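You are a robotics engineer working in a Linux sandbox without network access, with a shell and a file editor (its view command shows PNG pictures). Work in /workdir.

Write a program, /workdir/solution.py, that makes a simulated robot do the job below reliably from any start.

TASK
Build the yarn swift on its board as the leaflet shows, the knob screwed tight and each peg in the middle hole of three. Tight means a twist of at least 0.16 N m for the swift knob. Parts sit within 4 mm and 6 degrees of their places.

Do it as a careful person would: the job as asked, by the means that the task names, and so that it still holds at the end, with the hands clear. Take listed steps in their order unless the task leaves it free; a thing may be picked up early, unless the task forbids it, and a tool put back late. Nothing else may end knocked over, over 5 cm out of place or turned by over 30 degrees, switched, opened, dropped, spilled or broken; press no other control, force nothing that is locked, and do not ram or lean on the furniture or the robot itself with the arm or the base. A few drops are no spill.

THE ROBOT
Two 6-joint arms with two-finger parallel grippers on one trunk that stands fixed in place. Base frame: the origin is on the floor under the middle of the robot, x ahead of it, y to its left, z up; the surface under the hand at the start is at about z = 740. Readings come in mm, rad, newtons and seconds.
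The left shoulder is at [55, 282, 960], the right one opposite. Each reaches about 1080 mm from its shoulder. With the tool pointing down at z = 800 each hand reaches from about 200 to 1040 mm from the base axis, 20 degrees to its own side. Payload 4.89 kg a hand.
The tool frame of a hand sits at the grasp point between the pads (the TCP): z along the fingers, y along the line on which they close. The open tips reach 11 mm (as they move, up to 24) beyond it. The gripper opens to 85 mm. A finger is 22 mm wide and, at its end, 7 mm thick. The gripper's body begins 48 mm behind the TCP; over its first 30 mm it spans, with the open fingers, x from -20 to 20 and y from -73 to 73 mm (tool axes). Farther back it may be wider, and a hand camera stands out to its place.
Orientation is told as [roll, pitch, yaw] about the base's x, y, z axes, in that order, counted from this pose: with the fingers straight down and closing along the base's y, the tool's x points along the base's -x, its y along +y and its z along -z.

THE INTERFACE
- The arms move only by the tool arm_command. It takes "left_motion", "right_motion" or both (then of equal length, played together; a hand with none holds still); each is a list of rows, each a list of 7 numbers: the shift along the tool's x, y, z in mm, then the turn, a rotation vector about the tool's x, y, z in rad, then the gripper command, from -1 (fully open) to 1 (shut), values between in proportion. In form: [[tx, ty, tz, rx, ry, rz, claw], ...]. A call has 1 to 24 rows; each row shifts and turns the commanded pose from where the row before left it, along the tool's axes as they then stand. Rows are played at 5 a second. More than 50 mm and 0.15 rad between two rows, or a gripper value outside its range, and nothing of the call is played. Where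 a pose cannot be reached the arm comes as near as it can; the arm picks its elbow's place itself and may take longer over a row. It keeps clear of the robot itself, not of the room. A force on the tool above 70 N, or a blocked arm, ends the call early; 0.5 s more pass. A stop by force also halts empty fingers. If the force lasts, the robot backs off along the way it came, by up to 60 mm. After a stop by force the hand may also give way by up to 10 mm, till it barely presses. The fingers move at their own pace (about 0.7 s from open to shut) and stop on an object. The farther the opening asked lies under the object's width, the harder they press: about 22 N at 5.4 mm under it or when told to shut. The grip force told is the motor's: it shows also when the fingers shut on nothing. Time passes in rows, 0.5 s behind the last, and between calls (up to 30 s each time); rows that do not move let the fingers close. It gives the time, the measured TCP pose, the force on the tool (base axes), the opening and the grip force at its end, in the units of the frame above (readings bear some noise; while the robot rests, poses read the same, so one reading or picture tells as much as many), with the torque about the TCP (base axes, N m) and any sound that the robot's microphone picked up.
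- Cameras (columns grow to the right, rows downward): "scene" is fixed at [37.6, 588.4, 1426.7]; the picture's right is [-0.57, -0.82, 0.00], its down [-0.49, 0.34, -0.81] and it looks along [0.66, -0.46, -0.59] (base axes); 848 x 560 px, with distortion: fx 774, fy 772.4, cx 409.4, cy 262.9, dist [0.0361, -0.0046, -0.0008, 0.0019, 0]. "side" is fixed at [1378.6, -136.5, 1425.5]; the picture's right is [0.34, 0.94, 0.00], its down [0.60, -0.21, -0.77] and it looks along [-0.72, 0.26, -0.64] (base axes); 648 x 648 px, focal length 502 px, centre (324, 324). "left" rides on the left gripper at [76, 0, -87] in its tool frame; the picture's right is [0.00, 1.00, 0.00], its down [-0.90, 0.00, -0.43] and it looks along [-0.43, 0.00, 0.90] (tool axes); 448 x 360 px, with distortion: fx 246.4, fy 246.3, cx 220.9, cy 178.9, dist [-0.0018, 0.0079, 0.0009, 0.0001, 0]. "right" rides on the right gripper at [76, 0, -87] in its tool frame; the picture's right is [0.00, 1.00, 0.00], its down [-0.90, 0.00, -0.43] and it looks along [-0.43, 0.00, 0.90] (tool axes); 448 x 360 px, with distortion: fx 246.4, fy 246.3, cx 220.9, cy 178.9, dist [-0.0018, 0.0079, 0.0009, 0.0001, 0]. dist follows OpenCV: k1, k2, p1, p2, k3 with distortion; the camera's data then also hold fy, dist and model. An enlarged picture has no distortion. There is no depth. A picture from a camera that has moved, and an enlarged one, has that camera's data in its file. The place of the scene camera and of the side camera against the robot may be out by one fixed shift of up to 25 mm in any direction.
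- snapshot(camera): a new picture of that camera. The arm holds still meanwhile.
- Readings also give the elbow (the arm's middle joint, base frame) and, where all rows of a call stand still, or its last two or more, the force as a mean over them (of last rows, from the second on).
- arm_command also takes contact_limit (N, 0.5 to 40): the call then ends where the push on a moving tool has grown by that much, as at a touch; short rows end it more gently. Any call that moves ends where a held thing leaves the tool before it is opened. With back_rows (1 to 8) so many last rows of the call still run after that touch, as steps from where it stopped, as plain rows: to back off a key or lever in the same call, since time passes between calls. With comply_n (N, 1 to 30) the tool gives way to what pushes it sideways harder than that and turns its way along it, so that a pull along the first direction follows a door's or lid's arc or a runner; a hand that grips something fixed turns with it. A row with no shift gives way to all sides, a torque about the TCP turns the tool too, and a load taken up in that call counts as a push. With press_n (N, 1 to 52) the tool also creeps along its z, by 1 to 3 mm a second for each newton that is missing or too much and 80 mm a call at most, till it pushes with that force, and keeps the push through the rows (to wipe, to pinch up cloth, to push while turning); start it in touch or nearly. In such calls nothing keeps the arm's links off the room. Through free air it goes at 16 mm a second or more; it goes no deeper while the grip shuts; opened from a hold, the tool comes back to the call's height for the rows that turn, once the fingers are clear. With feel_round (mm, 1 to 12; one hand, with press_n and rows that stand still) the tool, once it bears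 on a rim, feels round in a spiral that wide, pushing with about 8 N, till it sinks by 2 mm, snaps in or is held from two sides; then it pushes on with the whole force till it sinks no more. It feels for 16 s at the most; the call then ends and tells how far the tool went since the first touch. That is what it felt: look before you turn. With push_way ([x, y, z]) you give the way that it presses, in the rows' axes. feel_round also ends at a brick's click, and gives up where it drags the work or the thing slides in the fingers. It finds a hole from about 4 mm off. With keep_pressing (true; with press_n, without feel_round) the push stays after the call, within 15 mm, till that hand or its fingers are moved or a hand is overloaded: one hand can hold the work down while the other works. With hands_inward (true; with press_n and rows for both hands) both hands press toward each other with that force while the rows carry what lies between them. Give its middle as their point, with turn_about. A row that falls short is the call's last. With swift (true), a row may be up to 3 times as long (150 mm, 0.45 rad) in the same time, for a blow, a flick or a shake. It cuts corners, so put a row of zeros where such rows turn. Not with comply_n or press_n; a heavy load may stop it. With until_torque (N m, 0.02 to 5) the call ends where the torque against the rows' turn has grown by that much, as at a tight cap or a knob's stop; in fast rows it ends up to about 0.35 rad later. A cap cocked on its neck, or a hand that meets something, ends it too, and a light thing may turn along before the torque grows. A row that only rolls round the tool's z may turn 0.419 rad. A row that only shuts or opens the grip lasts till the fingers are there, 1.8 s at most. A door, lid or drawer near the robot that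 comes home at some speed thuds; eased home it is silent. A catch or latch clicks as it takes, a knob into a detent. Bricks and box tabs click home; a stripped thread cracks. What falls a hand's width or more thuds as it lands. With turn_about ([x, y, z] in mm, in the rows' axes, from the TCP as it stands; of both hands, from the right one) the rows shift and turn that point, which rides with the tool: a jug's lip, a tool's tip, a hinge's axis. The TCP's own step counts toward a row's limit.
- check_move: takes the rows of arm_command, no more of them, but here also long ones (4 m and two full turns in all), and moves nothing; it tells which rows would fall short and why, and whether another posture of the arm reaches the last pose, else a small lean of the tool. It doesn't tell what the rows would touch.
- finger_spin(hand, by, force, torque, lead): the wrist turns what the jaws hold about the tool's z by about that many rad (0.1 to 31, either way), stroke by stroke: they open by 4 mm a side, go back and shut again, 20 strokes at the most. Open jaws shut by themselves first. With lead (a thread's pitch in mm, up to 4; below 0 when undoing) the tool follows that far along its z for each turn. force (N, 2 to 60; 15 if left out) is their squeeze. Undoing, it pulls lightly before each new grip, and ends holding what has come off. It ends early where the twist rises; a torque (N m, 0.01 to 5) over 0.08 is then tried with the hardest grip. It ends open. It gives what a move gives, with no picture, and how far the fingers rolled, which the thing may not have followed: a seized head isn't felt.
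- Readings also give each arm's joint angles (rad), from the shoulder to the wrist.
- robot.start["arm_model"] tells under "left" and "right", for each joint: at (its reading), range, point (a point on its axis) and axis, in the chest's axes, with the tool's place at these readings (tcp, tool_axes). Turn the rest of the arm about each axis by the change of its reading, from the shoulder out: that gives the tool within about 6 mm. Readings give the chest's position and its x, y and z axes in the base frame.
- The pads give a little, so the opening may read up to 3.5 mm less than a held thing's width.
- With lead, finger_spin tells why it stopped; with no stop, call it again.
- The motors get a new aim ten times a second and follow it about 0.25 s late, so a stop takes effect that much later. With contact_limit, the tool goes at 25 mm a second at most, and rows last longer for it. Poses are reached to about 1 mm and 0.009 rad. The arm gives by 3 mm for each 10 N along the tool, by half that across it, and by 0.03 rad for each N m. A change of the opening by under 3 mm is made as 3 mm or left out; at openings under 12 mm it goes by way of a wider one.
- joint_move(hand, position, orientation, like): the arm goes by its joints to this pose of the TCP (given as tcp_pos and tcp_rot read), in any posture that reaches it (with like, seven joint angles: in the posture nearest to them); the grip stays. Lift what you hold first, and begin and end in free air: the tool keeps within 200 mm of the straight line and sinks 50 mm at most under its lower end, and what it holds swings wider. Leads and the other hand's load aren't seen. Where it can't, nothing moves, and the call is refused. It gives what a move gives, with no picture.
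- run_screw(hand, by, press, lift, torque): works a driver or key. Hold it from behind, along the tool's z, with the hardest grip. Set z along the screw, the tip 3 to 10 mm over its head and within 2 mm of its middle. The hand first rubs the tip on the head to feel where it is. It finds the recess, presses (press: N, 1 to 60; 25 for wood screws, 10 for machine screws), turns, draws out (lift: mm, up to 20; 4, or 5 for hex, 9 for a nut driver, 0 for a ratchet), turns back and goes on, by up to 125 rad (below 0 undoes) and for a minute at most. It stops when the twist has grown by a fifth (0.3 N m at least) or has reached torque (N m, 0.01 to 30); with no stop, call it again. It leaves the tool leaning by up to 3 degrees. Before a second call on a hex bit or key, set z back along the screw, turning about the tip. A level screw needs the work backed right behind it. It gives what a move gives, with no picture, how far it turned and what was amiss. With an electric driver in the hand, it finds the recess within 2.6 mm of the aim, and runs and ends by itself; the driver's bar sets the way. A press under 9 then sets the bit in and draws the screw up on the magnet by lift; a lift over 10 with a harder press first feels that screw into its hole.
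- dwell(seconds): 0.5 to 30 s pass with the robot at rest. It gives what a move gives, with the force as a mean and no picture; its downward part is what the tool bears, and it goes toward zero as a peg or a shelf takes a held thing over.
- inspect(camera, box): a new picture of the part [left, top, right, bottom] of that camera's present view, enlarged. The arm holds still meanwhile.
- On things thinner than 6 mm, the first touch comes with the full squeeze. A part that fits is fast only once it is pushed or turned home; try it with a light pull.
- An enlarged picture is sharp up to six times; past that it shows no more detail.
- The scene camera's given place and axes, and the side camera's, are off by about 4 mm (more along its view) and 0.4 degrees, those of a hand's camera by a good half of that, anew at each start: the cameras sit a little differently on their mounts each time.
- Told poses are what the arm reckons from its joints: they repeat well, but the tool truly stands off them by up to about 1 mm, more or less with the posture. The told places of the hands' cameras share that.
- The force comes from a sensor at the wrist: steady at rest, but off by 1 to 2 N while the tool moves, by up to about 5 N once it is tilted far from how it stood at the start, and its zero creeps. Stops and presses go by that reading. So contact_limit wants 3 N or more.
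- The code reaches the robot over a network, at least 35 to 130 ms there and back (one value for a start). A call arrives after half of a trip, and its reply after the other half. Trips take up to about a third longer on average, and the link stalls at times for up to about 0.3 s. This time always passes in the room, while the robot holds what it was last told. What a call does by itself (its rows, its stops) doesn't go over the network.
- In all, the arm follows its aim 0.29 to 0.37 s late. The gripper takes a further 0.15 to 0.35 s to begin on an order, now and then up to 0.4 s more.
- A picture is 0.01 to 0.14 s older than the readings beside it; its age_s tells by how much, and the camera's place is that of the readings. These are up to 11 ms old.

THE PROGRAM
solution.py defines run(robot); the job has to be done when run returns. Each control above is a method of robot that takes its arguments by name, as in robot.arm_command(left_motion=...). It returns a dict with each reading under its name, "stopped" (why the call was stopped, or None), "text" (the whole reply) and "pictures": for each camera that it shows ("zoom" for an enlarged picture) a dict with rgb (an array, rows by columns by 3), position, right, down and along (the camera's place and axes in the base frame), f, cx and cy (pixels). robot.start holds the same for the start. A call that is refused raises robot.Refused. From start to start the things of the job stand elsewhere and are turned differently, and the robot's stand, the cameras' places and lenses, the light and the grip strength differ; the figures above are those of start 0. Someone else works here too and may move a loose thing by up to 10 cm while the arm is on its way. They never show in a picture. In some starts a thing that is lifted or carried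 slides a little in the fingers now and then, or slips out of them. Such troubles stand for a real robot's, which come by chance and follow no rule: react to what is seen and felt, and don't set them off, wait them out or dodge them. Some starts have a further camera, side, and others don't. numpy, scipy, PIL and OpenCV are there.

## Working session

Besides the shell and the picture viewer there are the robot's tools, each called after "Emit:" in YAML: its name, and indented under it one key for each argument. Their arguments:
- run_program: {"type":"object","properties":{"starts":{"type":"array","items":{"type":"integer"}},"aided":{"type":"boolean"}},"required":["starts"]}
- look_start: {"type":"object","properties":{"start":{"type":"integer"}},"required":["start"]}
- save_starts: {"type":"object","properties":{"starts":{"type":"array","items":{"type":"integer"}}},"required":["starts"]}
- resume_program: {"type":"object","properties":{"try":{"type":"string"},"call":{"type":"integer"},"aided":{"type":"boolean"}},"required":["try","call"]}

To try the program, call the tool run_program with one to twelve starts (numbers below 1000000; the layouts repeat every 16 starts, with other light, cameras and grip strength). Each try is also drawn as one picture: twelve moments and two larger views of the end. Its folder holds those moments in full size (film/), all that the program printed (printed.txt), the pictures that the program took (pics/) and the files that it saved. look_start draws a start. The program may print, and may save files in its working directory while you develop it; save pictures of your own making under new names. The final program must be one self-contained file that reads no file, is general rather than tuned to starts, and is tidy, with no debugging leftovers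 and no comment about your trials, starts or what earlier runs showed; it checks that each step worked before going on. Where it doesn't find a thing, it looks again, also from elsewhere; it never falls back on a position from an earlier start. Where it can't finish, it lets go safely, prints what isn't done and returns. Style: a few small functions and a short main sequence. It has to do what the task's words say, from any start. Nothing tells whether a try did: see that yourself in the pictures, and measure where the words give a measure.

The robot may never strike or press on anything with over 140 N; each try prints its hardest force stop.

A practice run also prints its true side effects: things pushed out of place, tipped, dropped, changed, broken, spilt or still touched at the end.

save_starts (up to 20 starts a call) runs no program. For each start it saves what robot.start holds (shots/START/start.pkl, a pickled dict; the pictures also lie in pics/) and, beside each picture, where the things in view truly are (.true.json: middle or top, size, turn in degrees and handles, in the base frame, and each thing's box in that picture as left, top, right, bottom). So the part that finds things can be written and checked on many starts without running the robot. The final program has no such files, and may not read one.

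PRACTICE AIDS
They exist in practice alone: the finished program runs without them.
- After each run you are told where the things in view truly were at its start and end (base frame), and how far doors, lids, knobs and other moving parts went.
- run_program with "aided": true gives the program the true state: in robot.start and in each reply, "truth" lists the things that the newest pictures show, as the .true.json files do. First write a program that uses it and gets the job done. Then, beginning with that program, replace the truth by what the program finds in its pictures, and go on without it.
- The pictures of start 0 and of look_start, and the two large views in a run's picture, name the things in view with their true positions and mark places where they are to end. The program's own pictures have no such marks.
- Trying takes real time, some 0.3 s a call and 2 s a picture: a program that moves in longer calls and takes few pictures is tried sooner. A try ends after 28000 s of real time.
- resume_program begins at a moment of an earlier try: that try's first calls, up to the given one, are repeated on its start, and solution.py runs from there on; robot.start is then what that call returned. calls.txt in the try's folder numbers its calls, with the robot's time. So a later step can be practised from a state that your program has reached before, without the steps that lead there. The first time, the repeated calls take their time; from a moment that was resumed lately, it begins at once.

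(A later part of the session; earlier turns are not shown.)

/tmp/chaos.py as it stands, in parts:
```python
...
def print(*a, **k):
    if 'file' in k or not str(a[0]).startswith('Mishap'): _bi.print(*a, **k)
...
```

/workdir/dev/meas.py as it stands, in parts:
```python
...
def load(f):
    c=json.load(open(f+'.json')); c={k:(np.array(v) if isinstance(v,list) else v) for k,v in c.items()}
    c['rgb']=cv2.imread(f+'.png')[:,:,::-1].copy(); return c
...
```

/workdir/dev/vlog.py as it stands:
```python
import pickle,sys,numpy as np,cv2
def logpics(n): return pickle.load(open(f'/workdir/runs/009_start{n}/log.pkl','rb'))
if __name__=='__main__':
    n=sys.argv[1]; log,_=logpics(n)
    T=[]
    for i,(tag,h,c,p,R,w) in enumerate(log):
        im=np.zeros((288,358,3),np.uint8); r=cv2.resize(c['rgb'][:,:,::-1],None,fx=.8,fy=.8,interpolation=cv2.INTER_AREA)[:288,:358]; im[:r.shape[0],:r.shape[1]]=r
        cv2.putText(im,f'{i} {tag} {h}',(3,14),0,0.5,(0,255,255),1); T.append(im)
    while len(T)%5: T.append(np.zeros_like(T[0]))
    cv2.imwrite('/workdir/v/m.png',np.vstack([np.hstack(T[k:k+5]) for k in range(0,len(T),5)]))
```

```bash
cd /workdir; cat dev/wrap.py dev/show.py dev/spin.py dev/s9.py; cat mk.sh; ls runs/030_start3025/pics | head -150 | tr '\n' ' '; cat runs/031_start3025/log.txt | cut -c1-220 | tail -80
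```

```text
# ======== development wrapper ========
import time as _time, traceback as _tb, pickle as _pk, sys as _sys
np.set_printoptions(precision=2, suppress=True, linewidth=200)
_L = open('log.txt', 'w', buffering=1); _S = dict(n=0, clock=0, truth=[], fits=[], depth=0)
def _log(*a): print('%6.1f' % _S['clock'], *a, file=_L)
def _ps(T): return '%s tilt %.1f hd %.1f' % (np.round(T[:3, 3], 1), angle(T[:3, 2], Z), heading_of(T))
def _name(solids):
    for k, v in dict(washer=WASHER, pale=PALE_ARM, dark=DARK_ARM, knob=KNOB, peg=PEG, pads=PADS).items():
        if v is solids: return k
    return 'base'
class _Robot:
    def __init__(s, r): s.r = r; s.start = r.start; s.Refused = r.Refused
    def __getattr__(s, name):
        def call(**kw):
            _S['calls'] = _S.get('calls', 0) + 1
            r = getattr(s.r, name)(**kw)
            _S['clock'] = r.get('clock', _S['clock'])
            if 'truth' in r and r['truth']: _S['truth'] = r['truth']
            if name == 'inspect': _S['n'] += 1; _S.setdefault('truths', {})[_S['n']] = _S['truth']
            if name == 'arm_command':
                h = [k for k in kw if k.endswith('motion')][0]; rows = kw[h]; h = h[:-7]
                _log('   cmd', h[0], len(rows), {k: v for k, v in kw.items() if 'motion' not in k} or '', r[h + '_tcp_pos'], 'w', r[h + '_gripper_width'], 'f', r[h + '_wrist_force'], 'mz', r[h + '_moment'][2], 'q4 %.2f q7 %.2f' % (r[h + '_joint angles'][3], r[h + '_joint angles'][6]), 'STOP ' + r['stopped'][:90] if r['stopped'] else '',
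                     [l[:150] for l in r['text'].split('\n') if l.strip() and not l.startswith(('left_', 'right_', 'clock', 'chest', 'stopped')) and 'joints allow' not in l] or '')
            return r
        return call
_fit, _best = fit, best_fit
def _note(solids, guess, view, res, how):
    pose, score = res; nm = _name(solids)
    if pose is None: return
    tr = [t for t in _S['truth'] if nm in t['name'] and 'centre' in t]; err = ''
    if tr:
        c = pose[:3, 3] + (31.5 * Z if nm == 'base' else 0)
        t = min(tr, key=lambda t: np.linalg.norm(np.array(t['centre']) - c)); err = 'err %s true tilt %s yaw %s' % (np.round(c - t['centre'], 1), t.get('tilt'), t.get('yaw'))
        if nm == 'base': err += ' pale %s' % [(t['yaw'], t['tilt']) for t in _S['truth'] if 'pale' in t['name']]
    _log('  fit#%d %s %.2f' % (_S['n'], nm, score), _ps(pose), 'moved', np.round(pose[:3, 3] - guess[:3, 3], 1), err)
    _S['fits'].append(dict(n=_S['n'], name=nm, pose=pose, guess=guess, score=score, how=how, camera=view.camera, f=view.focal, c=view.centre, caller=_sys._getframe(2).f_code.co_name,
        solids=[(s.corners, s.tint, s.hollow) for s in solids] if nm == 'base' else None, truth=tr,
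        screens=[('self' if so is solids else [(s.corners, s.tint, s.hollow) for s in so], p) for so, p in view.screens]))
    _S.setdefault('pics', {})[_S['n']] = view.raw
_vi = View.__init__
def _vinit(s, picture, *a):
    _vi(s, picture, *a); s.raw = picture['rgb']
    if _sys._getframe(2).f_code.co_name == 'survey':
        b = _sys._getframe(2).f_locals['bench']
        _S.setdefault('surveys', []).append(dict(n=_S['n'], clock=_S['clock'], rgb=s.raw, f=s.focal, c=s.centre, camera=s.camera, board=b.board, swift=b.swift, left=len(b.empty_seats()), truth=_S['truth'], grip=s.screens[0][1], width=_sys._getframe(2).f_locals['hand'].width))
View.__init__ = _vinit
def fit(solids, pose, view, **how):
    res = _fit(solids, pose, view, **how)
    if not _S['depth']: _note(solids, pose, view, res, how)
    return res
def best_fit(solids, guesses, view, **how):
    _S['depth'] += 1
    try: res = _best(solids, guesses, view, **how)
    finally: _S['depth'] -= 1
    if len(guesses) and not _S['depth']: _note(solids, guesses[0], view, res, how)
    return res
_examine = examine
def examine(bench, hand, kind, hints):
    _S['depth'] += 1; look = hand.look; views = []
    hand.look = lambda *a: views.append(look(*a)) or views[0]
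    try: res = _examine(bench, hand, kind, hints)
    finally: _S['depth'] -= 1; del hand.look
    _note(kind.solids, hints[0], views[0], res, {}); _S['fits'][-1]['caller'] = 'examine'
    return res
def _trace(name):
    f = globals()[name]
    def g(*a, **k):
        _log('>', name, *[x.name for x in a if hasattr(x, 'name')])
        try: r = f(*a, **k)
        except Trouble as e: _log('!', name, e); raise
        if name == 'choose_slide': _log('  slide', r)
        if name == 'choose' and r: _log('  plan', r.hand.name, 'cost %.1f' % r.cost, 'inlean %.0f' % np.degrees(np.arctan2(-r.grip[0, 2], -r.grip[2, 2])), 'grip', np.round(r.grip[:3, 3], 1), 'from', _ps(r.start), 'to', _ps(r.goal) if r.goal is not None else None)
        if name == 'wind': _log('  twist %.2f' % a[0].twist)
        if name == 'best_stroke': _log('  stroke', r[0].name, 'lean %.0f' % angle(r[1][:3, 2], -Z), r[3])
        return r
    globals()[name] = g
for _n in 'calibrate find_board survey choose take put insert set_down best_stroke wind drag choose_slide tighten install turn_cross make_room free_hands release line_up'.split(): _trace(_n)
def _save(bench):
    _pk.dump(dict(board=bench.board, swift=bench.swift, kinds=[(len(k.seats), k.loose) for k in bench.kinds], start=_S['start'], open=[h.opening for h in bench.hands],
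                  mounts=[h.mount for h in bench.hands]), open('bench_%d.pkl' % _S['calls'], 'wb'))
    _log('SAVED', _S['calls'], [len(k.seats) for k in bench.kinds])
def _load(robot, path):
    import glob
    near = [(abs(float(l.split()[0]) - robot.start['clock']), f[:-7] + 'bench_%s.pkl' % l.split()[2]) for f in glob.glob('/workdir/runs/%s*/log.txt' % path) for l in open(f) if ' SAVED ' in l]
    off, path = min(near); print('from', path, 'off %.1f' % off)
    d = _pk.load(open(path, 'rb')); now = robot.start; robot.start = _S['start'] = d['start']; bench = Bench(robot); bench.board = bench.swift = d['board']
    _S['calls'] = int(path.split('_')[-1][:-4])
    for k, (n, loose) in zip(bench.kinds, d['kinds']):
        while len(k.seats) > n: bench.build_in(k, bench.swift @ k.seats[0])
        k.loose = loose
    bench.swift = d['swift']; r = robot.dwell(seconds=0.5)
    for h, m, o in zip(bench.hands, d['mounts'], d['open']): h.mount, h.opening = m, o; h.note(r)
    return bench
_install = install
def install(bench, kind):
    _save(bench); return _install(bench, kind)
_run = run
def run(robot):
    t = _time.time(); _S['start'] = {k: v for k, v in robot.start.items() if k != 'pictures'}
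    if robot.start['clock'] < 1: _S['start']['pictures'] = {k: robot.start['pictures'][k] for k in ('left', 'right')}
    try: _run(_Robot(robot))
    except Exception: _log(_tb.format_exc()); print(_tb.format_exc()[-700:])
    print('clock %.0f real %.0f pics %d' % (_S['clock'], _time.time() - t, _S['n']))
    _pk.dump((_S['fits'], _S.get('pics', {})), open('fits.pkl', 'wb')); _pk.dump(_S.get('surveys'), open('surveys.pkl', 'wb'))
from lib import *
ims=[]
for a in sys.argv[1:]:
    run,ns=a.split(':')
    for n in ns.split(','):
        F=[f for f in fits(run)[0] if f['n']==int(n)]
        f=[g for g in F if g['name']!='base'][-1:] or F[-1:]
        f=f[0]; v,solids=fview(run,f); im=draw(v,[(solids,f['pose'])],k=1,tag='%s #%s %.2f'%(run[4:],n,f['score']))
        ims.append(cv2.resize(im,(400,321)))
sheet(ims,min(3,len(ims)))
def _run(robot):
    bench = _load(robot, '022_start101')
    for kind in bench.empty_seats(): persist(bench, install, kind)
    for heading in (6, -6, 20, -30, 5, -5):
        persist(bench, turn_cross); _log('! SQUARE', [t['centre'][:2] for t in robot.snapshot(camera='scene')['truth'] if 'peg' in t['name'] or 'knob' in t['name']])
        turn_cross(bench, heading)
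    persist(bench, turn_cross); park(bench)
from lib import *
import types
def sv(run,clock):
    S=pickle.load(open(f'/workdir/runs/{run}/surveys.pkl','rb')); s=min(S,key=lambda s:abs(s['clock']-clock))
    v=View(dict(rgb=s['rgb'],f=s['f'],cx=s['c'][0],cy=s['c'][1]),s['camera'],[(gripper(round(s['width']))[0],s['grip'])]); return s,v
kind=parts_list()[4]
for run,clock in (('026_start9',929.2),('026_start9',939.9),('026_start12',982.8),('026_start12',1011.4)):
    s,v=sv(run,clock); b=s['board']
    relief = Relief([(SLAB + BASE[:1] + LEAFLET_ROOM[1:], b)], b[2, 3] - BOARD_THICKNESS, 0)
    ground = relief.under(carry(b, grid((-340, 340), (-500, 500), 3)))
    R=sorted(search(kind.solids,kind.rests(24),ground[ground[:,2]<b[2,3]+50],v),key=lambda r:-r[0])
    print(run,clock,[(np.rint(t['centre']).astype(int).tolist(),t['tilt']) for t in s['truth'] if 'peg' in t['name']])
    print('   ',' '.join('%.2f:%d,%d,%d'%(sc,*p[:3,3]) for sc,p in R[:22]))
#!/bin/bash
cd /workdir; { for f in src/[a-y]_*.py; do cat $f; echo; done; } | python -c "
import sys,re; s=sys.stdin.read(); s=re.sub(r'\n{4,}','\n\n\n',s); s=re.sub(r'\n+(# -{20})',r'\n\n\n\1',s); sys.stdout.write(s.rstrip()+'\n')" > final.py
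if [ "$1" = final ]; then cp final.py solution.py; else cat final.py dev/wrap.py $2 > solution.py; fi
python -m py_compile solution.py && wc -l final.py
000_left.json 000_left.png 000_right.json 000_right.png 000_scene.json 000_scene.png 000_side.json 000_side.png 001_zoom.json 001_zoom.png 002_zoom.json 002_zoom.png 007_zoom.json 007_zoom.png 012_zoom.json 012_zoom.png 016_zoom.json 016_zoom.png 017_zoom.json 017_zoom.png 018_zoom.json 018_zoom.png 019_zoom.json 019_zoom.png 021_zoom.json 021_zoom.png 023_zoom.json 023_zoom.png 025_zoom.json 025_zoom.png 026_zoom.json 026_zoom.png 028_zoom.json 028_zoom.png 029_zoom.json 029_zoom.png 030_zoom.json 030_zoom.png 032_zoom.json 032_zoom.png 033_zoom.json 033_zoom.png 034_zoom.json 034_zoom.png 035_zoom.json 035_zoom.png 036_zoom.json 036_zoom.png 037_zoom.json 037_zoom.png 038_zoom.json 038_zoom.png 042_zoom.json 042_zoom.png 043_zoom.json 043_zoom.png 044_zoom.json 044_zoom.png 046_zoom.json 046_zoom.png 047_zoom.json 047_zoom.png 048_zoom.json 048_zoom.png 049_zoom.json 049_zoom.png 050_zoom.json 050_zoom.png 054_zoom.json 054_zoom.png 055_zoom.json 055_zoom.png 056_zoom.json 056_zoom.png 057_zoom.json 057_zoom.png 059_zoom.json 059_zoom.png 060_zoom.json 060_zoom.png 061_zoom.json 061_zoom.png 062_zoom.json 062_zoom.png 063_zoom.json 063_zoom.png 069_zoom.json 069_zoom.png 070_zoom.json 070_zoom.png 071_zoom.json 071_zoom.png 072_zoom.json 072_zoom.png 076_zoom.json 076_zoom.png 077_zoom.json 077_zoom.png 078_zoom.json 078_zoom.png 079_zoom.json 079_zoom.png 081_zoom.json 081_zoom.png 086_zoom.json 086_zoom.png 087_zoom.json 087_zoom.png 093_zoom.json 093_zoom.png 100_zoom.json 100_zoom.png 102_zoom.json 102_zoom.png 104_zoom.json 104_zoom.png 108_zoom.json 108_zoom.png 113_zoom.json 113_zoom.png 120_zoom.json 120_zoom.png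 122_zoom.json 122_zoom.png 125_zoom.json 125_zoom.png 128_zoom.json 128_zoom.png 131_zoom.json 131_zoom.png 145_zoom.json 145_zoom.png 146_zoom.json 146_zoom.png 147_zoom.json 147_zoom.png 149_zoom.json 149_zoom.png 150_zoom.json 150_zoom.png 151_zoom.json 151_zoom.png 152_zoom.json 152_zoom.png 153_zoom.json 153_zoom.png 154_zoom.json 154_zoom.png 155_zoom.json 155_zoom.png  151.6 > insert right
 151.6 > line_up right
 151.6   fit#39 pale 0.88 [805.3 -39.5 834.3] tilt 1.8 hd 89.8 moved [-0.1 -0.1 -3.9] err [ 0.3 -0.5  0.3] true tilt 3 yaw -90.0
 151.6   fit#39 base 0.96 [804.3 -39.8 752.7] tilt 0.2 hd -0.1 moved [-0.2 -0.  -0.1] err [0.3 0.2 1.2] true tilt 0 yaw -90.0 pale [(-90.0, 3)]
 153.2    cmd r 2  [804.3, -7.7, 847.6] w 28.0 f [-0.2, 0.4, -1.0] mz 0.01 q4 0.77 q7 -1.21  
 153.2   fit#40 pale 0.91 [804.  -39.5 826.8] tilt 0.7 hd 89.8 moved [ 0.   0.4 -0.9] err [-0.   0.5 -0.2] true tilt 1 yaw -90.0
 153.2   fit#40 base 0.92 [804.2 -39.8 752.8] tilt 0.1 hd -0.1 moved [-0.2  0.   0.1] err [0.2 0.2 1.3] true tilt 0 yaw -90.0 pale [(-90.0, 1)]
 157.8    cmd r 18 {'contact_limit': 5} [804.5, -7.1, 815.7] w 28.0 f [-0.3, -0.6, -1.3] mz -0.01 q4 0.80 q7 -1.21  
 157.8   fit#41 pale 0.96 [803.8 -39.2 795. ] tilt 0.8 hd 89.8 moved [ 0.  -0.1  0.2] err [-0.2 -0.2 -0. ] true tilt 1 yaw -90.0
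 157.8   fit#41 base 0.99 [803.9 -39.5 752.7] tilt 0.4 hd -0.1 moved [-0.2  0.3 -0.1] err [-0.1 -0.5  1.2] true tilt 0 yaw -90.0 pale [(-90.0, 1)]
 157.8 > release right
 159.6    cmd r 2  [804.5, -7.1, 815.7] w 41.2 f [-0.1, -0.1, 0.1] mz -0.01 q4 0.80 q7 -1.21  
 160.9    cmd r 3  [804.6, -5.9, 860.9] w 41.2 f [-0.2, -0.2, 0.2] mz -0.01 q4 0.75 q7 -1.21  
 160.9   fit#42 pale 0.94 [804.2 -39.2 793.6] tilt 0.7 hd 89.8 moved [ 0.5  0.5 -0. ] err [ 0.2 -0.2  0.6] true tilt 0 yaw -90.0
 160.9 SAVED 80 [0, 0, 1, 1, 4]
 160.9 > install dark arm
 160.9 > choose dark arm
 160.9   plan right cost 5.9 inlean -0 grip [-45.    0.   17.7] from [584.5 -61.1 759.8] tilt 1.7 hd 95.1 to [803.7 -39.7 793.7] tilt 0.4 hd -0.2
 160.9 > take dark arm
 164.0    cmd r 2  [804.6, -5.9, 860.8] w 41.2 f [0.0, -0.2, -0.1] mz 0.0 q4 0.75 q7 -1.21  
 167.3    cmd r 12  [588.2, -104.1, 823.1] w 41.2 f [0.2, 0.1, 0.4] mz -0.01 q4 1.78 q7 -1.33  
 167.3   fit#43 dark 0.81 [584.  -70.1 760.4] tilt 6.2 hd 95.5 moved [-0.5 -9.   0.5] err [ -1.  -10.1   0.4] true tilt 20 yaw 95.0
 168.9    cmd r 2  [588.7, -109.7, 813.2] w 41.2 f [-0.1, -0.4, 0.3] mz 0.02 q4 1.76 q7 -1.32  
 171.2    cmd r 8 {'contact_limit': 6} [588.1, -112.4, 781.9] w 41.2 f [-0.6, -0.3, 0.3] mz 0.01 q4 1.79 q7 -1.32  
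 172.9    cmd r 2  [588.4, -112.0, 783.7] w 29.2 f [-0.8, -0.2, 3.7] mz 0.01 q4 1.79 q7 -1.32  
 174.6    cmd r 5  [587.7, -112.3, 817.9] w 29.2 f [0.3, -0.5, -2.2] mz 0.0 q4 1.77 q7 -1.32  
 174.6 > put right
 180.4    cmd r 24  [759.0, -40.3, 938.2] w 28.4 f [-0.4, -0.9, -1.4] mz -0.02 q4 1.01 q7 0.33  
 182.5    cmd r 7  [759.4, -40.4, 848.1] w 28.4 f [0.3, 0.3, -1.5] mz 0.0 q4 1.11 q7 0.34  
 182.5 > insert right
 182.5 > line_up right
 182.5   fit#44 dark 0.84 [805.5 -40.  826.2] tilt 4.7 hd -0.4 moved [ 1.6  0.3 -2.9] err [-8.5  1.  -2.8] true tilt 7 yaw 0.0
 182.5   fit#44 base 0.96 [804.  -39.2 752.4] tilt 0.1 hd -0.3 moved [ 0.1  0.3 -0.4] err [-0.  -0.2  0.9] true tilt 0 yaw -90.0 pale [(-90.0, 0)]
 183.9    cmd r 2  [759.5, -39.4, 843.9] w 28.4 f [-0.8, -0.3, -0.5] mz -0.01 q4 1.02 q7 0.33  
 183.9   fit#45 dark 0.84 [806.1 -39.5 819.1] tilt 0.6 hd -0.2 moved [1.8 0.1 0.3] err [-6.9  0.5 -1.9] true tilt 5 yaw 0.0
 183.9   fit#45 base 0.95 [804.2 -39.5 752.3] tilt 0.1 hd -0.2 moved [ 0.2 -0.3 -0.4] err [ 0.2 -0.5  0.8] true tilt 0 yaw -90.0 pale [(-90.0, 0)]
 185.3    cmd r 2  [758.7, -39.7, 843.6] w 28.4 f [-0.3, -0.2, -0.9] mz 0.0 q4 1.02 q7 0.33  
 185.3   fit#46 dark 0.84 [805.7 -39.8 818.9] tilt 0.6 hd -0.2 moved [ 0.7  0.  -0.2] err [-6.3  1.2 -1.1] true tilt 5 yaw 0.0
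 185.3   fit#46 base 0.95 [804.2 -39.3 752.6] tilt 0.0 hd -0.2 moved [-0.1  0.2 -0.1] err [ 0.2 -0.3  1.1] true tilt 0 yaw -90.0 pale [(-90.0, 0)]
 186.8    cmd r 2  [757.2, -39.2, 843.0] w 28.4 f [0.3, 0.1, -0.7] mz 0.01 q4 1.03 q7 0.33  
 186.8   fit#47 dark 0.84 [804.5 -39.4 818.4] tilt 0.5 hd -0.2 moved [ 0.2 -0.  -0.3] err [-5.5  0.6 -1.6] true tilt 5 yaw 0.0
 186.8   fit#47 base 0.95 [804.1 -39.4 752.8] tilt 0.1 hd -0.3 moved [-0.  -0.   0.1] err [ 0.1 -0.4  1.3] true tilt 0 yaw -90.0 pale [(-90.0, 0)]
 188.9    cmd r 13 {'contact_limit': 5} [757.5, -39.2, 837.2] w 28.4 f [-0.3, 0.0, -1.3] mz 0.01 q4 1.04 q7 0.33 STOP stopped in row 6 (right hand): the force on the tool changed by as much as was asked; the  
 191.8    cmd r 11  [757.3, -39.1, 837.4] w 28.4 f [-0.3, -0.3, -0.3] mz -0.01 q4 1.03 q7 0.34  
 193.1    cmd r 10 {'contact_limit': 5} [757.4, -38.8, 836.7] w 28.4 f [-0.1, 0.0, -1.0] mz 0.01 q4 1.03 q7 0.34 STOP stopped in row 3 (right hand): the force on the tool changed by as much as was asked; the  
 196.0    cmd r 11  [757.7, -39.1, 836.7] w 28.4 f [-0.7, -0.6, 0.2] mz -0.02 q4 1.03 q7 0.34  
 197.3    cmd r 10 {'contact_limit': 5} [757.4, -39.2, 836.2] w 28.4 f [-0.4, 0.1, -1.2] mz 0.02 q4 1.03 q7 0.34 STOP stopped in row 3 (right hand): the force on the tool changed by as much as was asked; the  
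 200.2    cmd r 11  [757.3, -39.6, 836.1] w 28.4 f [0.5, -0.3, -0.3] mz 0.0 q4 1.03 q7 0.34  
 201.5    cmd r 10 {'contact_limit': 5} [757.3, -39.4, 835.4] w 28.0 f [-0.5, 0.5, -1.2] mz 0.0 q4 1.04 q7 0.33 STOP stopped in row 4 (right hand): the force on the tool changed by as much as was asked; the  
 201.5   fit#48 dark 0.88 [809.5 -40.  810.7] tilt 2.3 hd -0.4 moved [ 5.1 -0.3  0.2] err [-0.5  1.  -5.3] true tilt 5 yaw -1.0
 201.5   fit#48 base 0.95 [804.1 -39.5 752.7] tilt 0.3 hd -0.2 moved [ 0.  -0.2 -0.1] err [ 0.1 -0.5  1.2] true tilt 0 yaw -90.0 pale [(-90.0, 0)]
 201.5 ! insert the dark arm did not go in
 203.1    cmd r 2  [757.4, -39.4, 835.7] w 28.0 f [0.0, 0.4, -1.4] mz 0.01 q4 1.04 q7 0.33  
 204.4    cmd r 3  [757.0, -39.1, 848.0] w 28.0 f [0.1, -0.2, -1.6] mz 0.0 q4 1.02 q7 0.33  
 204.4 > insert right
 204.4 > line_up right
 204.4   fit#49 dark 0.88 [810.3 -39.3 825.2] tilt 3.3 hd -0.5 moved [ 1.  -0.2  2.2] err [ 0.3  0.7 -2.8] true tilt 5 yaw -1.0
 204.4   fit#49 base 0.94 [804.2 -39.  752.7] tilt 0.1 hd -0.3 moved [ 0.1  0.5 -0.1] err [ 0.2 -0.   1.2] true tilt 0 yaw -90.0 pale [(-90.0, 0)]
 205.8    cmd r 2  [752.6, -39.7, 844.5] w 28.0 f [-0.2, 0.7, -1.2] mz 0.02 q4 0.98 q7 0.32  
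 205.8   fit#50 dark 0.93 [804.2 -39.6 821.2] tilt 0.7 hd -0.1 moved [ 0.1 -0.   2.3] err [ 0.2  0.4 -0.8] true tilt 2 yaw 0.0
 205.8   fit#50 base 0.95 [804.1 -39.3 752.8] tilt 0.1 hd -0.2 moved [-0.1 -0.3  0.1] err [ 0.1 -0.3  1.3] true tilt 0 yaw -90.0 pale [(-90.0, 0)]
 207.3    cmd r 2  [752.1, -39.4, 843.4] w 28.0 f [-0.2, 0.5, -1.1] mz 0.01 q4 0.98 q7 0.32  
 207.3   fit#51 dark 0.95 [804.1 -39.6 820.3] tilt 1.0 hd -0.1 moved [-0.  -0.   0.4] err [ 0.1  0.4 -0.7] true tilt 2 yaw 0.0
 207.3   fit#51 base 0.94 [804.2 -39.4 752.6] tilt 0.1 hd -0.3 moved [ 0.  -0.1 -0.2] err [ 0.2 -0.4  1.1] true tilt 0 yaw -90.0 pale [(-90.0, 0)]
 208.6    cmd r 2  [752.7, -38.2, 842.6] w 28.0 f [0.2, 0.2, -1.5] mz 0.01 q4 0.96 q7 0.32  
 208.6   fit#52 dark 0.94 [804.2 -38.4 818.9] tilt 0.4 hd -0.1 moved [-0.   0.   0.2] err [ 0.2  0.6 -0.1] true tilt 2 yaw 0.0
 208.6   fit#52 base 0.94 [804.2 -39.5 752.6] tilt 0.1 hd -0.2 moved [ 0.1 -0.1 -0.1] err [ 0.2 -0.5  1.1] true tilt 0 yaw -90.0 pale [(-90.0, 0)]
 210.0    cmd r 2  [753.2, -39.3, 842.3] w 28.0 f [0.0, -0.1, -1.2] mz -0.01 q4 0.96 q7 0.32  
 213.1    cmd r 14 {'contact_limit': 5} [753.0, -39.1, 824.9] w 28.0 f [-0.5, 0.4, 0.8] mz 0.0 q4 0.98 q7 0.32 STOP stopped in row 12 (right hand): the force on the tool changed by as much as was asked; the 
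 216.1    cmd r 11  [753.4, -39.4, 825.0] w 28.0 f [-2.3, -0.2, 0.5] mz -0.02 q4 0.97 q7 0.32  
 217.3    cmd r 5 {'contact_limit': 5} [753.3, -39.4, 824.8] w 28.0 f [-0.2, 0.4, 0.9] mz 0.01 q4 0.98 q7 0.32 STOP stopped in row 3 (right hand): the force on the tool changed by as much as was asked; the  
 220.2    cmd r 11  [753.1, -39.3, 824.1] w 28.0 f [-0.1, -0.1, -1.0] mz -0.01 q4 0.98 q7 0.32  
 221.9    cmd r 5 {'contact_limit': 5} [753.0, -39.5, 817.9] w 28.0 f [0.2, 0.2, -0.4] mz 0.0 q4 0.98 q7 0.32  
 221.9   fit#53 dark 0.94 [804.7 -39.9 794.9] tilt 0.5 hd -0.5 moved [ 0.  -0.1  0.5] err [0.7 0.1 0.9] true tilt 2 yaw 0.0
 221.9   fit#53 base 0.95 [804.8 -39.8 752.8] tilt 0.1 hd -0.3 moved [ 0.6 -0.4  0.1] err [-0.2  0.2  1.3] true tilt 0 yaw -90.0 pale [(-90.0, 0)]
 221.9 > release right
 223.8    cmd r 2  [753.0, -39.5, 818.0] w 41.2 f [-0.1, 0.0, 0.8] mz -0.01 q4 0.98 q7 0.32  
 225.1    cmd r 3  [760.0, -39.6, 862.9] w 41.2 f [-0.2, -0.1, 0.0] mz 0.0 q4 0.90 q7 0.32  
 225.1   fit#54 dark 0.94 [805.  -40.1 794. ] tilt 0.6 hd -0.6 moved [ 0.1 -0.3  0.2] err [ 1.  -0.1  1. ] true tilt 0 yaw -1.0
 225.1 SAVED 123 [0, 0, 0, 1, 4]
```

```bash
cd /workdir; export OMP_NUM_THREADS=1 OPENBLAS_NUM_THREADS=1; grep -E "dark" runs/031_start3025/log.txt | head -20 | cut -c1-200; echo; grep -E "dark|!" runs/031_start209/log.txt | head -30 | cut -c1-200; cat dev/lib.py; cd dev; python show.py 031_start3025:43,44,48 
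```

```text
  24.1   fit#9 dark 0.52 [581.6 -19.  750.4] tilt 0.2 hd 95.4 moved [-3.1 40.9  0.7] err [-3.4 41.  -9.6] true tilt 20 yaw 95.0
  24.1   fit#10 dark 0.52 [581.7 -18.9 750.4] tilt 0.3 hd 95.3 moved [-0.1  2.   0.7] err [-3.3 41.1 -9.6] true tilt 20 yaw 95.0
  24.1   fit#11 dark 0.46 [ 593.2 -194.   791.1] tilt 2.1 hd 95.1 moved [-6.5 19.  29.4] err [   8.2 -134.    31.1] true tilt 20 yaw 95.0
  58.9   fit#21 dark 0.49 [587.7 -67.9 749.5] tilt 0.7 hd 95.0 moved [-0.  -8.  -0.2] err [  2.7  -7.9 -10.5] true tilt 20 yaw 95.0
  58.9   fit#22 dark 0.70 [584.  -61.6 760.4] tilt 2.0 hd 94.8 moved [ -0.8 -31.6  10.7] err [-1.  -1.6  0.4] true tilt 20 yaw 95.0
  58.9   fit#23 dark 0.46 [ 593.2 -172.3  760.9] tilt 0.5 hd 95.3 moved [ 2.5 -1.3 -0.9] err [   8.2 -112.3    0.9] true tilt 20 yaw 95.0
  58.9   fit#24 dark 0.34 [576.4 161.8 754.6] tilt 90.0 hd 90.0 moved [0.5 2.7 4.8] err [ -8.6 221.8  -5.4] true tilt 20 yaw 95.0
  81.6   fit#30 dark 0.98 [584.5 -61.1 759.8] tilt 1.7 hd 95.1 moved [-3.2 -1.1 10.1] err [-0.5 -1.1 -0.2] true tilt 20 yaw 95.0
 160.9 > install dark arm
 160.9 > choose dark arm
 160.9 > take dark arm
 167.3   fit#43 dark 0.81 [584.  -70.1 760.4] tilt 6.2 hd 95.5 moved [-0.5 -9.   0.5] err [ -1.  -10.1   0.4] true tilt 20 yaw 95.0
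 182.5   fit#44 dark 0.84 [805.5 -40.  826.2] tilt 4.7 hd -0.4 moved [ 1.6  0.3 -2.9] err [-8.5  1.  -2.8] true tilt 7 yaw 0.0
 183.9   fit#45 dark 0.84 [806.1 -39.5 819.1] tilt 0.6 hd -0.2 moved [1.8 0.1 0.3] err [-6.9  0.5 -1.9] true tilt 5 yaw 0.0
 185.3   fit#46 dark 0.84 [805.7 -39.8 818.9] tilt 0.6 hd -0.2 moved [ 0.7  0.  -0.2] err [-6.3  1.2 -1.1] true tilt 5 yaw 0.0
 186.8   fit#47 dark 0.84 [804.5 -39.4 818.4] tilt 0.5 hd -0.2 moved [ 0.2 -0.  -0.3] err [-5.5  0.6 -1.6] true tilt 5 yaw 0.0
 201.5   fit#48 dark 0.88 [809.5 -40.  810.7] tilt 2.3 hd -0.4 moved [ 5.1 -0.3  0.2] err [-0.5  1.  -5.3] true tilt 5 yaw -1.0
 201.5 ! insert the dark arm did not go in
 204.4   fit#49 dark 0.88 [810.3 -39.3 825.2] tilt 3.3 hd -0.5 moved [ 1.  -0.2  2.2] err [ 0.3  0.7 -2.8] true tilt 5 yaw -1.0
 205.8   fit#50 dark 0.93 [804.2 -39.6 821.2] tilt 0.7 hd -0.1 moved [ 0.1 -0.   2.3] err [ 0.2  0.4 -0.8] true tilt 2 yaw 0.0

   7.3 ! find_board the board is not seen
  39.3   fit#12 dark 0.47 [582.3 -63.3 749.5] tilt 0.4 hd 94.6 moved [  0.5 -31.2   0.2] err [ -2.7  -3.3 -10.5] true tilt 20 yaw 95.0
  39.3   fit#13 dark 0.53 [592.4  31.1 794.7] tilt 4.2 hd 96.2 moved [ 19.5 -14.8  45.4] err [ 7.4 91.1 34.7] true tilt 20 yaw 95.0
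  83.6   fit#26 dark 0.60 [ 599.  -191.1  761.3] tilt 0.0 hd 95.1 moved [-0.4  0.  -0. ] err [  14.  -131.1    1.3] true tilt 20 yaw 95.0
  83.6   fit#27 dark 0.57 [ 603.6 -243.1  761.3] tilt 0.0 hd 95.1 moved [ 1.4  5.  -0. ] err [  18.6 -183.1    1.3] true tilt 20 yaw 95.0
  99.8   fit#34 dark 0.47 [583.3 -19.5 748.5] tilt 1.1 hd 96.2 moved [-1.4  0.6 -0.9] err [ -1.7  40.5 -11.5] true tilt 20 yaw 95.0
  99.8   fit#35 dark 0.44 [580.4   9.8 748.4] tilt 1.7 hd 96.4 moved [-1.4 -0.  -0.9] err [ -4.6  69.8 -11.6] true tilt 20 yaw 95.0
  99.8   fit#36 dark 0.57 [584.4 -82.8 767.7] tilt 90.0 hd 95.5 moved [-3.2  3.3  6.4] err [ -0.6 -22.8   7.7] true tilt 20 yaw 95.0
  99.8   fit#37 dark 0.41 [ 592.5 -159.2  767.2] tilt 90.0 hd 96.2 moved [-0.9  1.9  5.8] err [  7.5 -99.2   7.2] true tilt 20 yaw 95.0
 114.0   fit#44 dark 0.40 [ 600.2 -200.2  766.2] tilt 90.0 hd 94.1 moved [  3.8 -33.    4.9] err [  15.2 -140.2    6.2] true tilt 20 yaw 95.0
 114.0   fit#45 dark 0.41 [ 600.2 -199.6  766.2] tilt 90.0 hd 94.0 moved [-2.1 36.6  4.9] err [  15.2 -139.6    6.2] true tilt 20 yaw 95.0
 114.0   fit#46 dark 0.53 [583.6 -76.  754.8] tilt 90.0 hd 94.2 moved [2.  4.1 5.4] err [ -1.4 -16.   -5.2] true tilt 20 yaw 95.0
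 122.9   fit#49 dark 0.67 [579.3 -55.6 754.2] tilt 90.0 hd 94.6 moved [-8.3 30.6 -7.2] err [-5.7  4.4 -5.8] true tilt 20 yaw 95.0
 122.9   fit#50 dark 0.66 [574.8   0.7 754.1] tilt 90.0 hd 94.5 moved [-4.  -3.2  4.8] err [-10.2  60.7  -5.9] true tilt 20 yaw 95.0
 134.1   fit#52 dark 0.99 [584.3 -60.4 759.4] tilt 1.5 hd 95.1 moved [ -0.4 -28.3  10. ] err [-0.7 -0.4 -0.6] true tilt 20 yaw 95.0
 213.1 > install dark arm
 213.1 > choose dark arm
 213.1 > take dark arm
 219.0   fit#63 dark 0.80 [583.9 -61.  759.6] tilt 6.4 hd 95.6 moved [-0.4 -0.6  0.2] err [-1.1 -1.  -0.4] true tilt 20 yaw 95.0
 233.9   fit#64 dark 0.97 [806.5 -39.2 826.4] tilt 2.8 hd 0.8 moved [ 1.   0.4 -3.4] err [ 0.5  0.8 -0.6] true tilt 5 yaw 1.0
 235.3   fit#65 dark 0.97 [804.8 -39.8 817.6] tilt 0.3 hd 0.4 moved [ 0.1  0.2 -0.3] err [-0.2  1.2 -0.4] true tilt 5 yaw 0.0
 251.1   fit#66 dark 0.94 [805.6 -40.4 801.4] tilt 4.7 hd -0.0 moved [ 0.5 -0.3  3.8] err [ 0.6  0.6 -1.6] true tilt 6 yaw 0.0
 251.1 ! insert the dark arm did not go in
 253.9   fit#67 dark 0.94 [805.1 -40.7 827.2] tilt 5.5 hd -0.1 moved [-0.2 -0.2  0.8] err [ 0.1  0.3 -0.8] true tilt 6 yaw 0.0
 255.4   fit#68 dark 0.95 [805.7 -40.3 818.8] tilt 0.4 hd -1.1 moved [-0.1 -0.   0.2] err [ 0.7  0.7 -0.2] true tilt 0 yaw -1.0
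 263.2   fit#69 dark 0.93 [806.  -40.3 794.1] tilt 0.8 hd -1.2 moved [-0.  -0.   0.8] err [0.  0.7 0.1] true tilt 0 yaw -1.0
 266.2   fit#70 dark 0.94 [805.6 -40.4 793.3] tilt 0.4 hd -1.1 moved [-0.1 -0.3  0.1] err [-0.4 -0.4  0.3] true tilt 0 yaw -1.0
import sys,glob,pickle,json,numpy as np,cv2
sys.path.insert(0,'/workdir/dev')
for f in sorted(glob.glob('/workdir/src/[a-y]_*.py')): exec(compile(open(f).read(),f,'exec'))
np.set_printoptions(precision=2, suppress=True, linewidth=200)
from vlog import logpics
STARTS=[0,1,2,3,4,5,6,8,10,11,14,15]
def told(c): return frame(np.stack([c['right'],c['down'],c['along']],1),c['position'])
def loadpic(f):
    c=json.load(open(f+'.json')); c={k:(np.array(v) if isinstance(v,list) else v) for k,v in c.items()}
    c['rgb']=cv2.imread(f+'.png')[:,:,::-1].copy(); return c
def draw(view,items,k=2,gamma=.7,tag='',marks=True):
    im=cv2.resize((255*(np.clip(view.rgb[:,:,::-1],0,255)/255)**gamma).astype(np.uint8),None,fx=k,fy=k,interpolation=cv2.INTER_CUBIC)
    for solids,pose in items:
        P,O,T,_=outline(solids,pose,view.eye,view.shows)
        if len(P)==0: continue
        g,c=edges(view,P,O,T,.7)
        ok=(abs(g)<.35+view.grain(P))&(c>.15)
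        for u,o in zip(view.pixels(P),ok): cv2.circle(im,tuple(int(16*((a+.5)*k-.5)) for a in u),int(16*max(.8,k*.55)),(0,255,0) if o or not marks else (0,0,255),-1,cv2.LINE_AA,4)
    cv2.putText(im,tag,(3,16),0,.55,(0,255,255),1,cv2.LINE_AA)
    return im
def sheet(ims,cols,f='/workdir/v/m.png'):
    h=max(i.shape[0] for i in ims); w=max(i.shape[1] for i in ims)
    T=[np.pad(i,((0,h-i.shape[0]),(0,w-i.shape[1]),(0,0))) for i in ims]
    while len(T)%cols: T.append(np.zeros_like(T[0]))
    cv2.imwrite(f,np.vstack([np.hstack(T[k:k+cols]) for k in range(0,len(T),cols)]))
CAL=pickle.load(open('/workdir/dev/cal.pkl','rb'))
def gscreen(w): return gripper(round(w))[0]
def lview(n,entry):
    tag,h,c,p,R,w=entry
    cam=told(c)@CAL[n,h][0]
    return View(c,cam,[(gscreen(w),cam@inverse(CAL[n,h][1]))])
def tune(build,x0,cases,rounds=3,reach=1.5,verbose=True):
    """joint Gauss-Newton on the dimensions, poses refitted"""
    x=np.array(x0,float); poses=[c[1] for c in cases]
    for r in range(rounds):
        sol=build(x); alt=[build(x+.3*e) for e in np.eye(len(x))]
        A=np.eye(len(x))*3; b=np.zeros(len(x)); sc=[]
        for i,(v,T0,slack) in enumerate(cases):
            T,s=fit(sol,T0,v,reach=4,slack=slack); poses[i]=T; sc.append(s)
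            P,O,Ti,_=outline(sol,T,v.eye,v.shows)
            if len(P)<10: continue
            g,c=edges(v,P,O,Ti,reach)
            J=[]
            for a in alt:
                P2,O2,_,_=outline(a,T,v.eye,v.shows)
                rays=unit(P-v.eye); D=P2[None]-P[:,None]; D2=D-(D*rays[:,None]).sum(2,keepdims=True)*rays[:,None]
                k=(np.linalg.norm(D2,axis=2)+3*(1-O@O2.T)).argmin(1); d=D[np.arange(len(P)),k]
                J.append(np.clip((d*(O+O2[k])/2).sum(1)/.3,-1.5,1.5))
            L=np.hstack([np.array(J).T,O,np.cross(P-T[:3,3],O)])
            sg=.1+v.grain(P); w=c/(1+(g/(3*sg))**2)**2/(3*sg)**2
            H=L.T*w@L; h=L.T@(w*g); n=len(x)
            st=1/np.array([*slack[:3],*np.radians(slack[3:])])**2
            H[n:,n:]+=np.diag(st); h[n:]-=st*np.r_[T[:3,3]-T0[:3,3],spin_of(frame(T[:3,:3]@T0[:3,:3].T))]
            K=H[:n,n:]@np.linalg.inv(H[n:,n:]); A+=H[:n,:n]-K@H[n:,:n]; b+=h[:n]-K@h[n:]
        x+=np.clip(np.linalg.solve(A,b),-1,1)
        if verbose: print(x,'score %.2f min %.2f'%(np.mean(sc),np.min(sc)))
    return x,poses
def truths(th,k): return [t for t in th if k in t['name']]
MODELS=dict(washer=WASHER,pale=PALE_ARM,dark=DARK_ARM,knob=KNOB,peg=PEG,pads=PADS)
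_FC={}
def fits(run):
    if run not in _FC:
        _FC.clear(); _FC[run]=pickle.load(open(f'/workdir/runs/{run}/fits.pkl','rb'))
    return _FC[run]
def fview(run,f,screens=True):
    solids=MODELS.get(f['name']) or [Solid(*s) for s in f['solids']]
    sc=[(solids if isinstance(so,str) else [Solid(*s) for s in so],p) for so,p in f['screens']] if screens else []
    v=View(dict(rgb=fits(run)[1][f['n']],f=f['f'],cx=f['c'][0],cy=f['c'][1]),f['camera'],sc); v.raw=fits(run)[1][f['n']]
    return v,solids
def crop(v,pts,size=200,tag='',gamma=.6):
    at=v.pixels(pts); c=(at.min(0)+at.max(0))/2; r=np.ptp(at,axis=0).max()/2; k=size/2/r
    im=cv2.warpAffine(v.raw[:,:,::-1],np.array([[k,0,size/2-k*c[0]],[0,k,size/2-k*c[1]]]),(size,size),flags=cv2.INTER_CUBIC)
    im=(255*(im/255)**gamma).astype(np.uint8); cv2.putText(im,tag,(2,12),0,.4,(0,255,255),1,cv2.LINE_AA); return im
```

View /workdir/v/m.png

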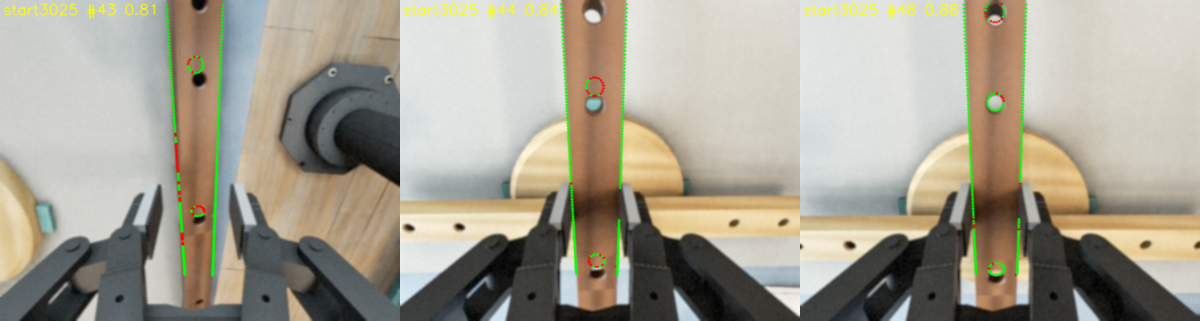

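```bash
cd /workdir; export OMP_NUM_THREADS=1 OPENBLAS_NUM_THREADS=1; python - <<'E'
import glob,json,cv2,numpy as np
fs=sorted(glob.glob('runs/030_start3025/pics/*_zoom.json'))
print(len(fs))
for i,f in enumerate(fs[50:80],50):
    c=json.load(open(f)); print(i,f[-13:-10],np.round(c['position']),round(c['f']),end=' | ')
ims=[]
for i in (57,58,59,60,61,62,63,64,69,70,71,72):
    im=cv2.imread(fs[i][:-4]+'png'); im=cv2.resize(im,(400,321)); cv2.putText(im,str(i),(3,16),0,.6,(0,255,255),2); ims.append(im)
cv2.imwrite('v/m.png',np.vstack([np.hstack(ims[k:k+4]) for k in range(0,12,4)]))
E
```

```text
511
50 093 [784.  83. 911.] 1193 | 51 100 [736.  -9. 942.] 406 | 52 102 [737.  -8. 932.] 397 | 53 104 [737.  -9. 888.] 325 | 54 108 [737.  -8. 933.] 1193 | 55 113 [686. -84. 910.] 246 | 56 120 [806. -84. 945.] 246 | 57 122 [805. -83. 934.] 246 | 58 125 [806. -83. 899.] 246 | 59 128 [806. -84. 944.] 247 | 60 131 [ 593. -174.  914.] 246 | 61 145 [ 614.   -8. 1125.] 246 | 62 146 [ 614.   -8. 1125.] 368 | 63 147 [ 614.   -8. 1125.] 1471 | 64 149 [ 614.   -8. 1125.] 1469 | 65 150 [ 614.   -8. 1125.] 1471 | 66 151 [ 614.   -8. 1125.] 1471 | 67 152 [ 614.   -8. 1125.] 1471 | 68 153 [ 614.   -8. 1125.] 1471 | 69 154 [ 614.   -8. 1125.] 1146 | 70 155 [ 614.   -8. 1125.] 1364 | 71 156 [ 614.   -8. 1125.] 1209 | 72 157 [ 614.   -8. 1125.] 1396 | 73 161 [ 747.  120. 1046.] 246 | 74 162 [ 747.  120. 1046.] 326 | 75 163 [ 747.  120. 1046.] 387 | 76 164 [ 747.  120. 1046.] 331 | 77 165 [ 747.  120. 1046.] 304 | 78 166 [ 747.  120. 1046.] 1475 | 79 167 [ 747.  120. 1046.] 1380 | 
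```

View /workdir/v/m.png

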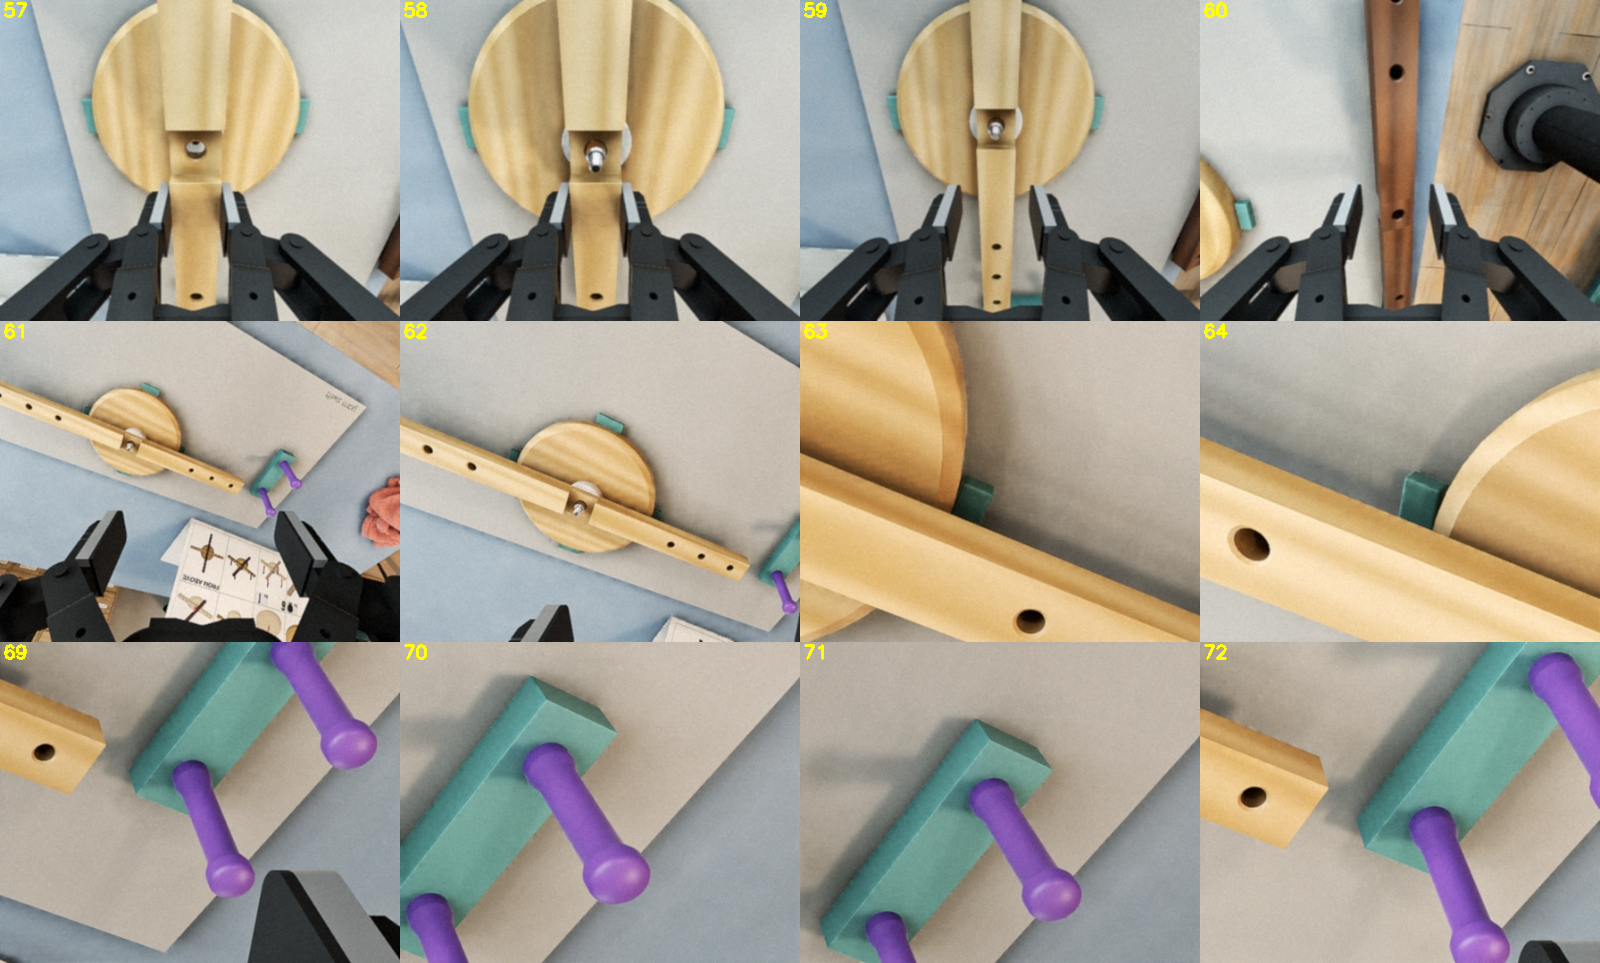

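```bash
cd /workdir; export OMP_NUM_THREADS=1 OPENBLAS_NUM_THREADS=1; python - <<'E'
import glob,json,cv2,numpy as np
fs=sorted(glob.glob('runs/030_start3025/pics/*_zoom.json'),key=lambda f:int(f.split('/')[-1].split('_')[0]))
ims=[]
for i,f in enumerate(fs[61:],61):
    c=json.load(open(f))
    if c['f']<247 and len(ims)<12:
        print(i,f[-13:-10],np.round(c['position']),round(c['f']),end=' | ')
        im=cv2.imread(fs[i][:-4]+'png'); im=cv2.resize(im,(400,321)); cv2.putText(im,str(i),(3,16),0,.6,(0,255,255),2); ims.append(im)
cv2.imwrite('v/m.png',np.vstack([np.hstack(ims[k:k+4]) for k in range(0,12,4)]))
E
cat > solution.py <<'E'
def run(robot):
    def show(r):
        print({k: r[k] for k in ('right_tcp_pos','right_tcp_rot','right_gripper_width','right_wrist_force')})
        for cam in ('right','scene'):
            s = robot.snapshot(camera=cam)
        print([(t['name'], t['centre'], t.get('tilt'), t.get('yaw')) for t in s['truth'] if 'dark' in t['name']])
    show(robot.start)
    for claw in (1, 0.035):
        show(robot.arm_command(right_motion=[[0,0,0,0,0,0,claw]]*2))
E
```

```text
61 145 [ 614.   -8. 1125.] 246 | 73 161 [ 747.  120. 1046.] 246 | 85 177 [ 480.  -84. 1045.] 246 | 95 192 [ 710.  180. 1047.] 246 | 100 201 [ 805. -405. 1044.] 246 | 106 211 [ 614.  -72. 1125.] 246 | 109 217 [ 542.  152. 1267.] 246 | 113 225 [ 540. -228. 1265.] 246 | 118 234 [ 716.  306. 1165.] 246 | 123 243 [ 714. -384. 1165.] 246 | 128 253 [ 614.   -8. 1128.] 246 | 130 258 [ 614.  -73. 1126.] 246 | 
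```

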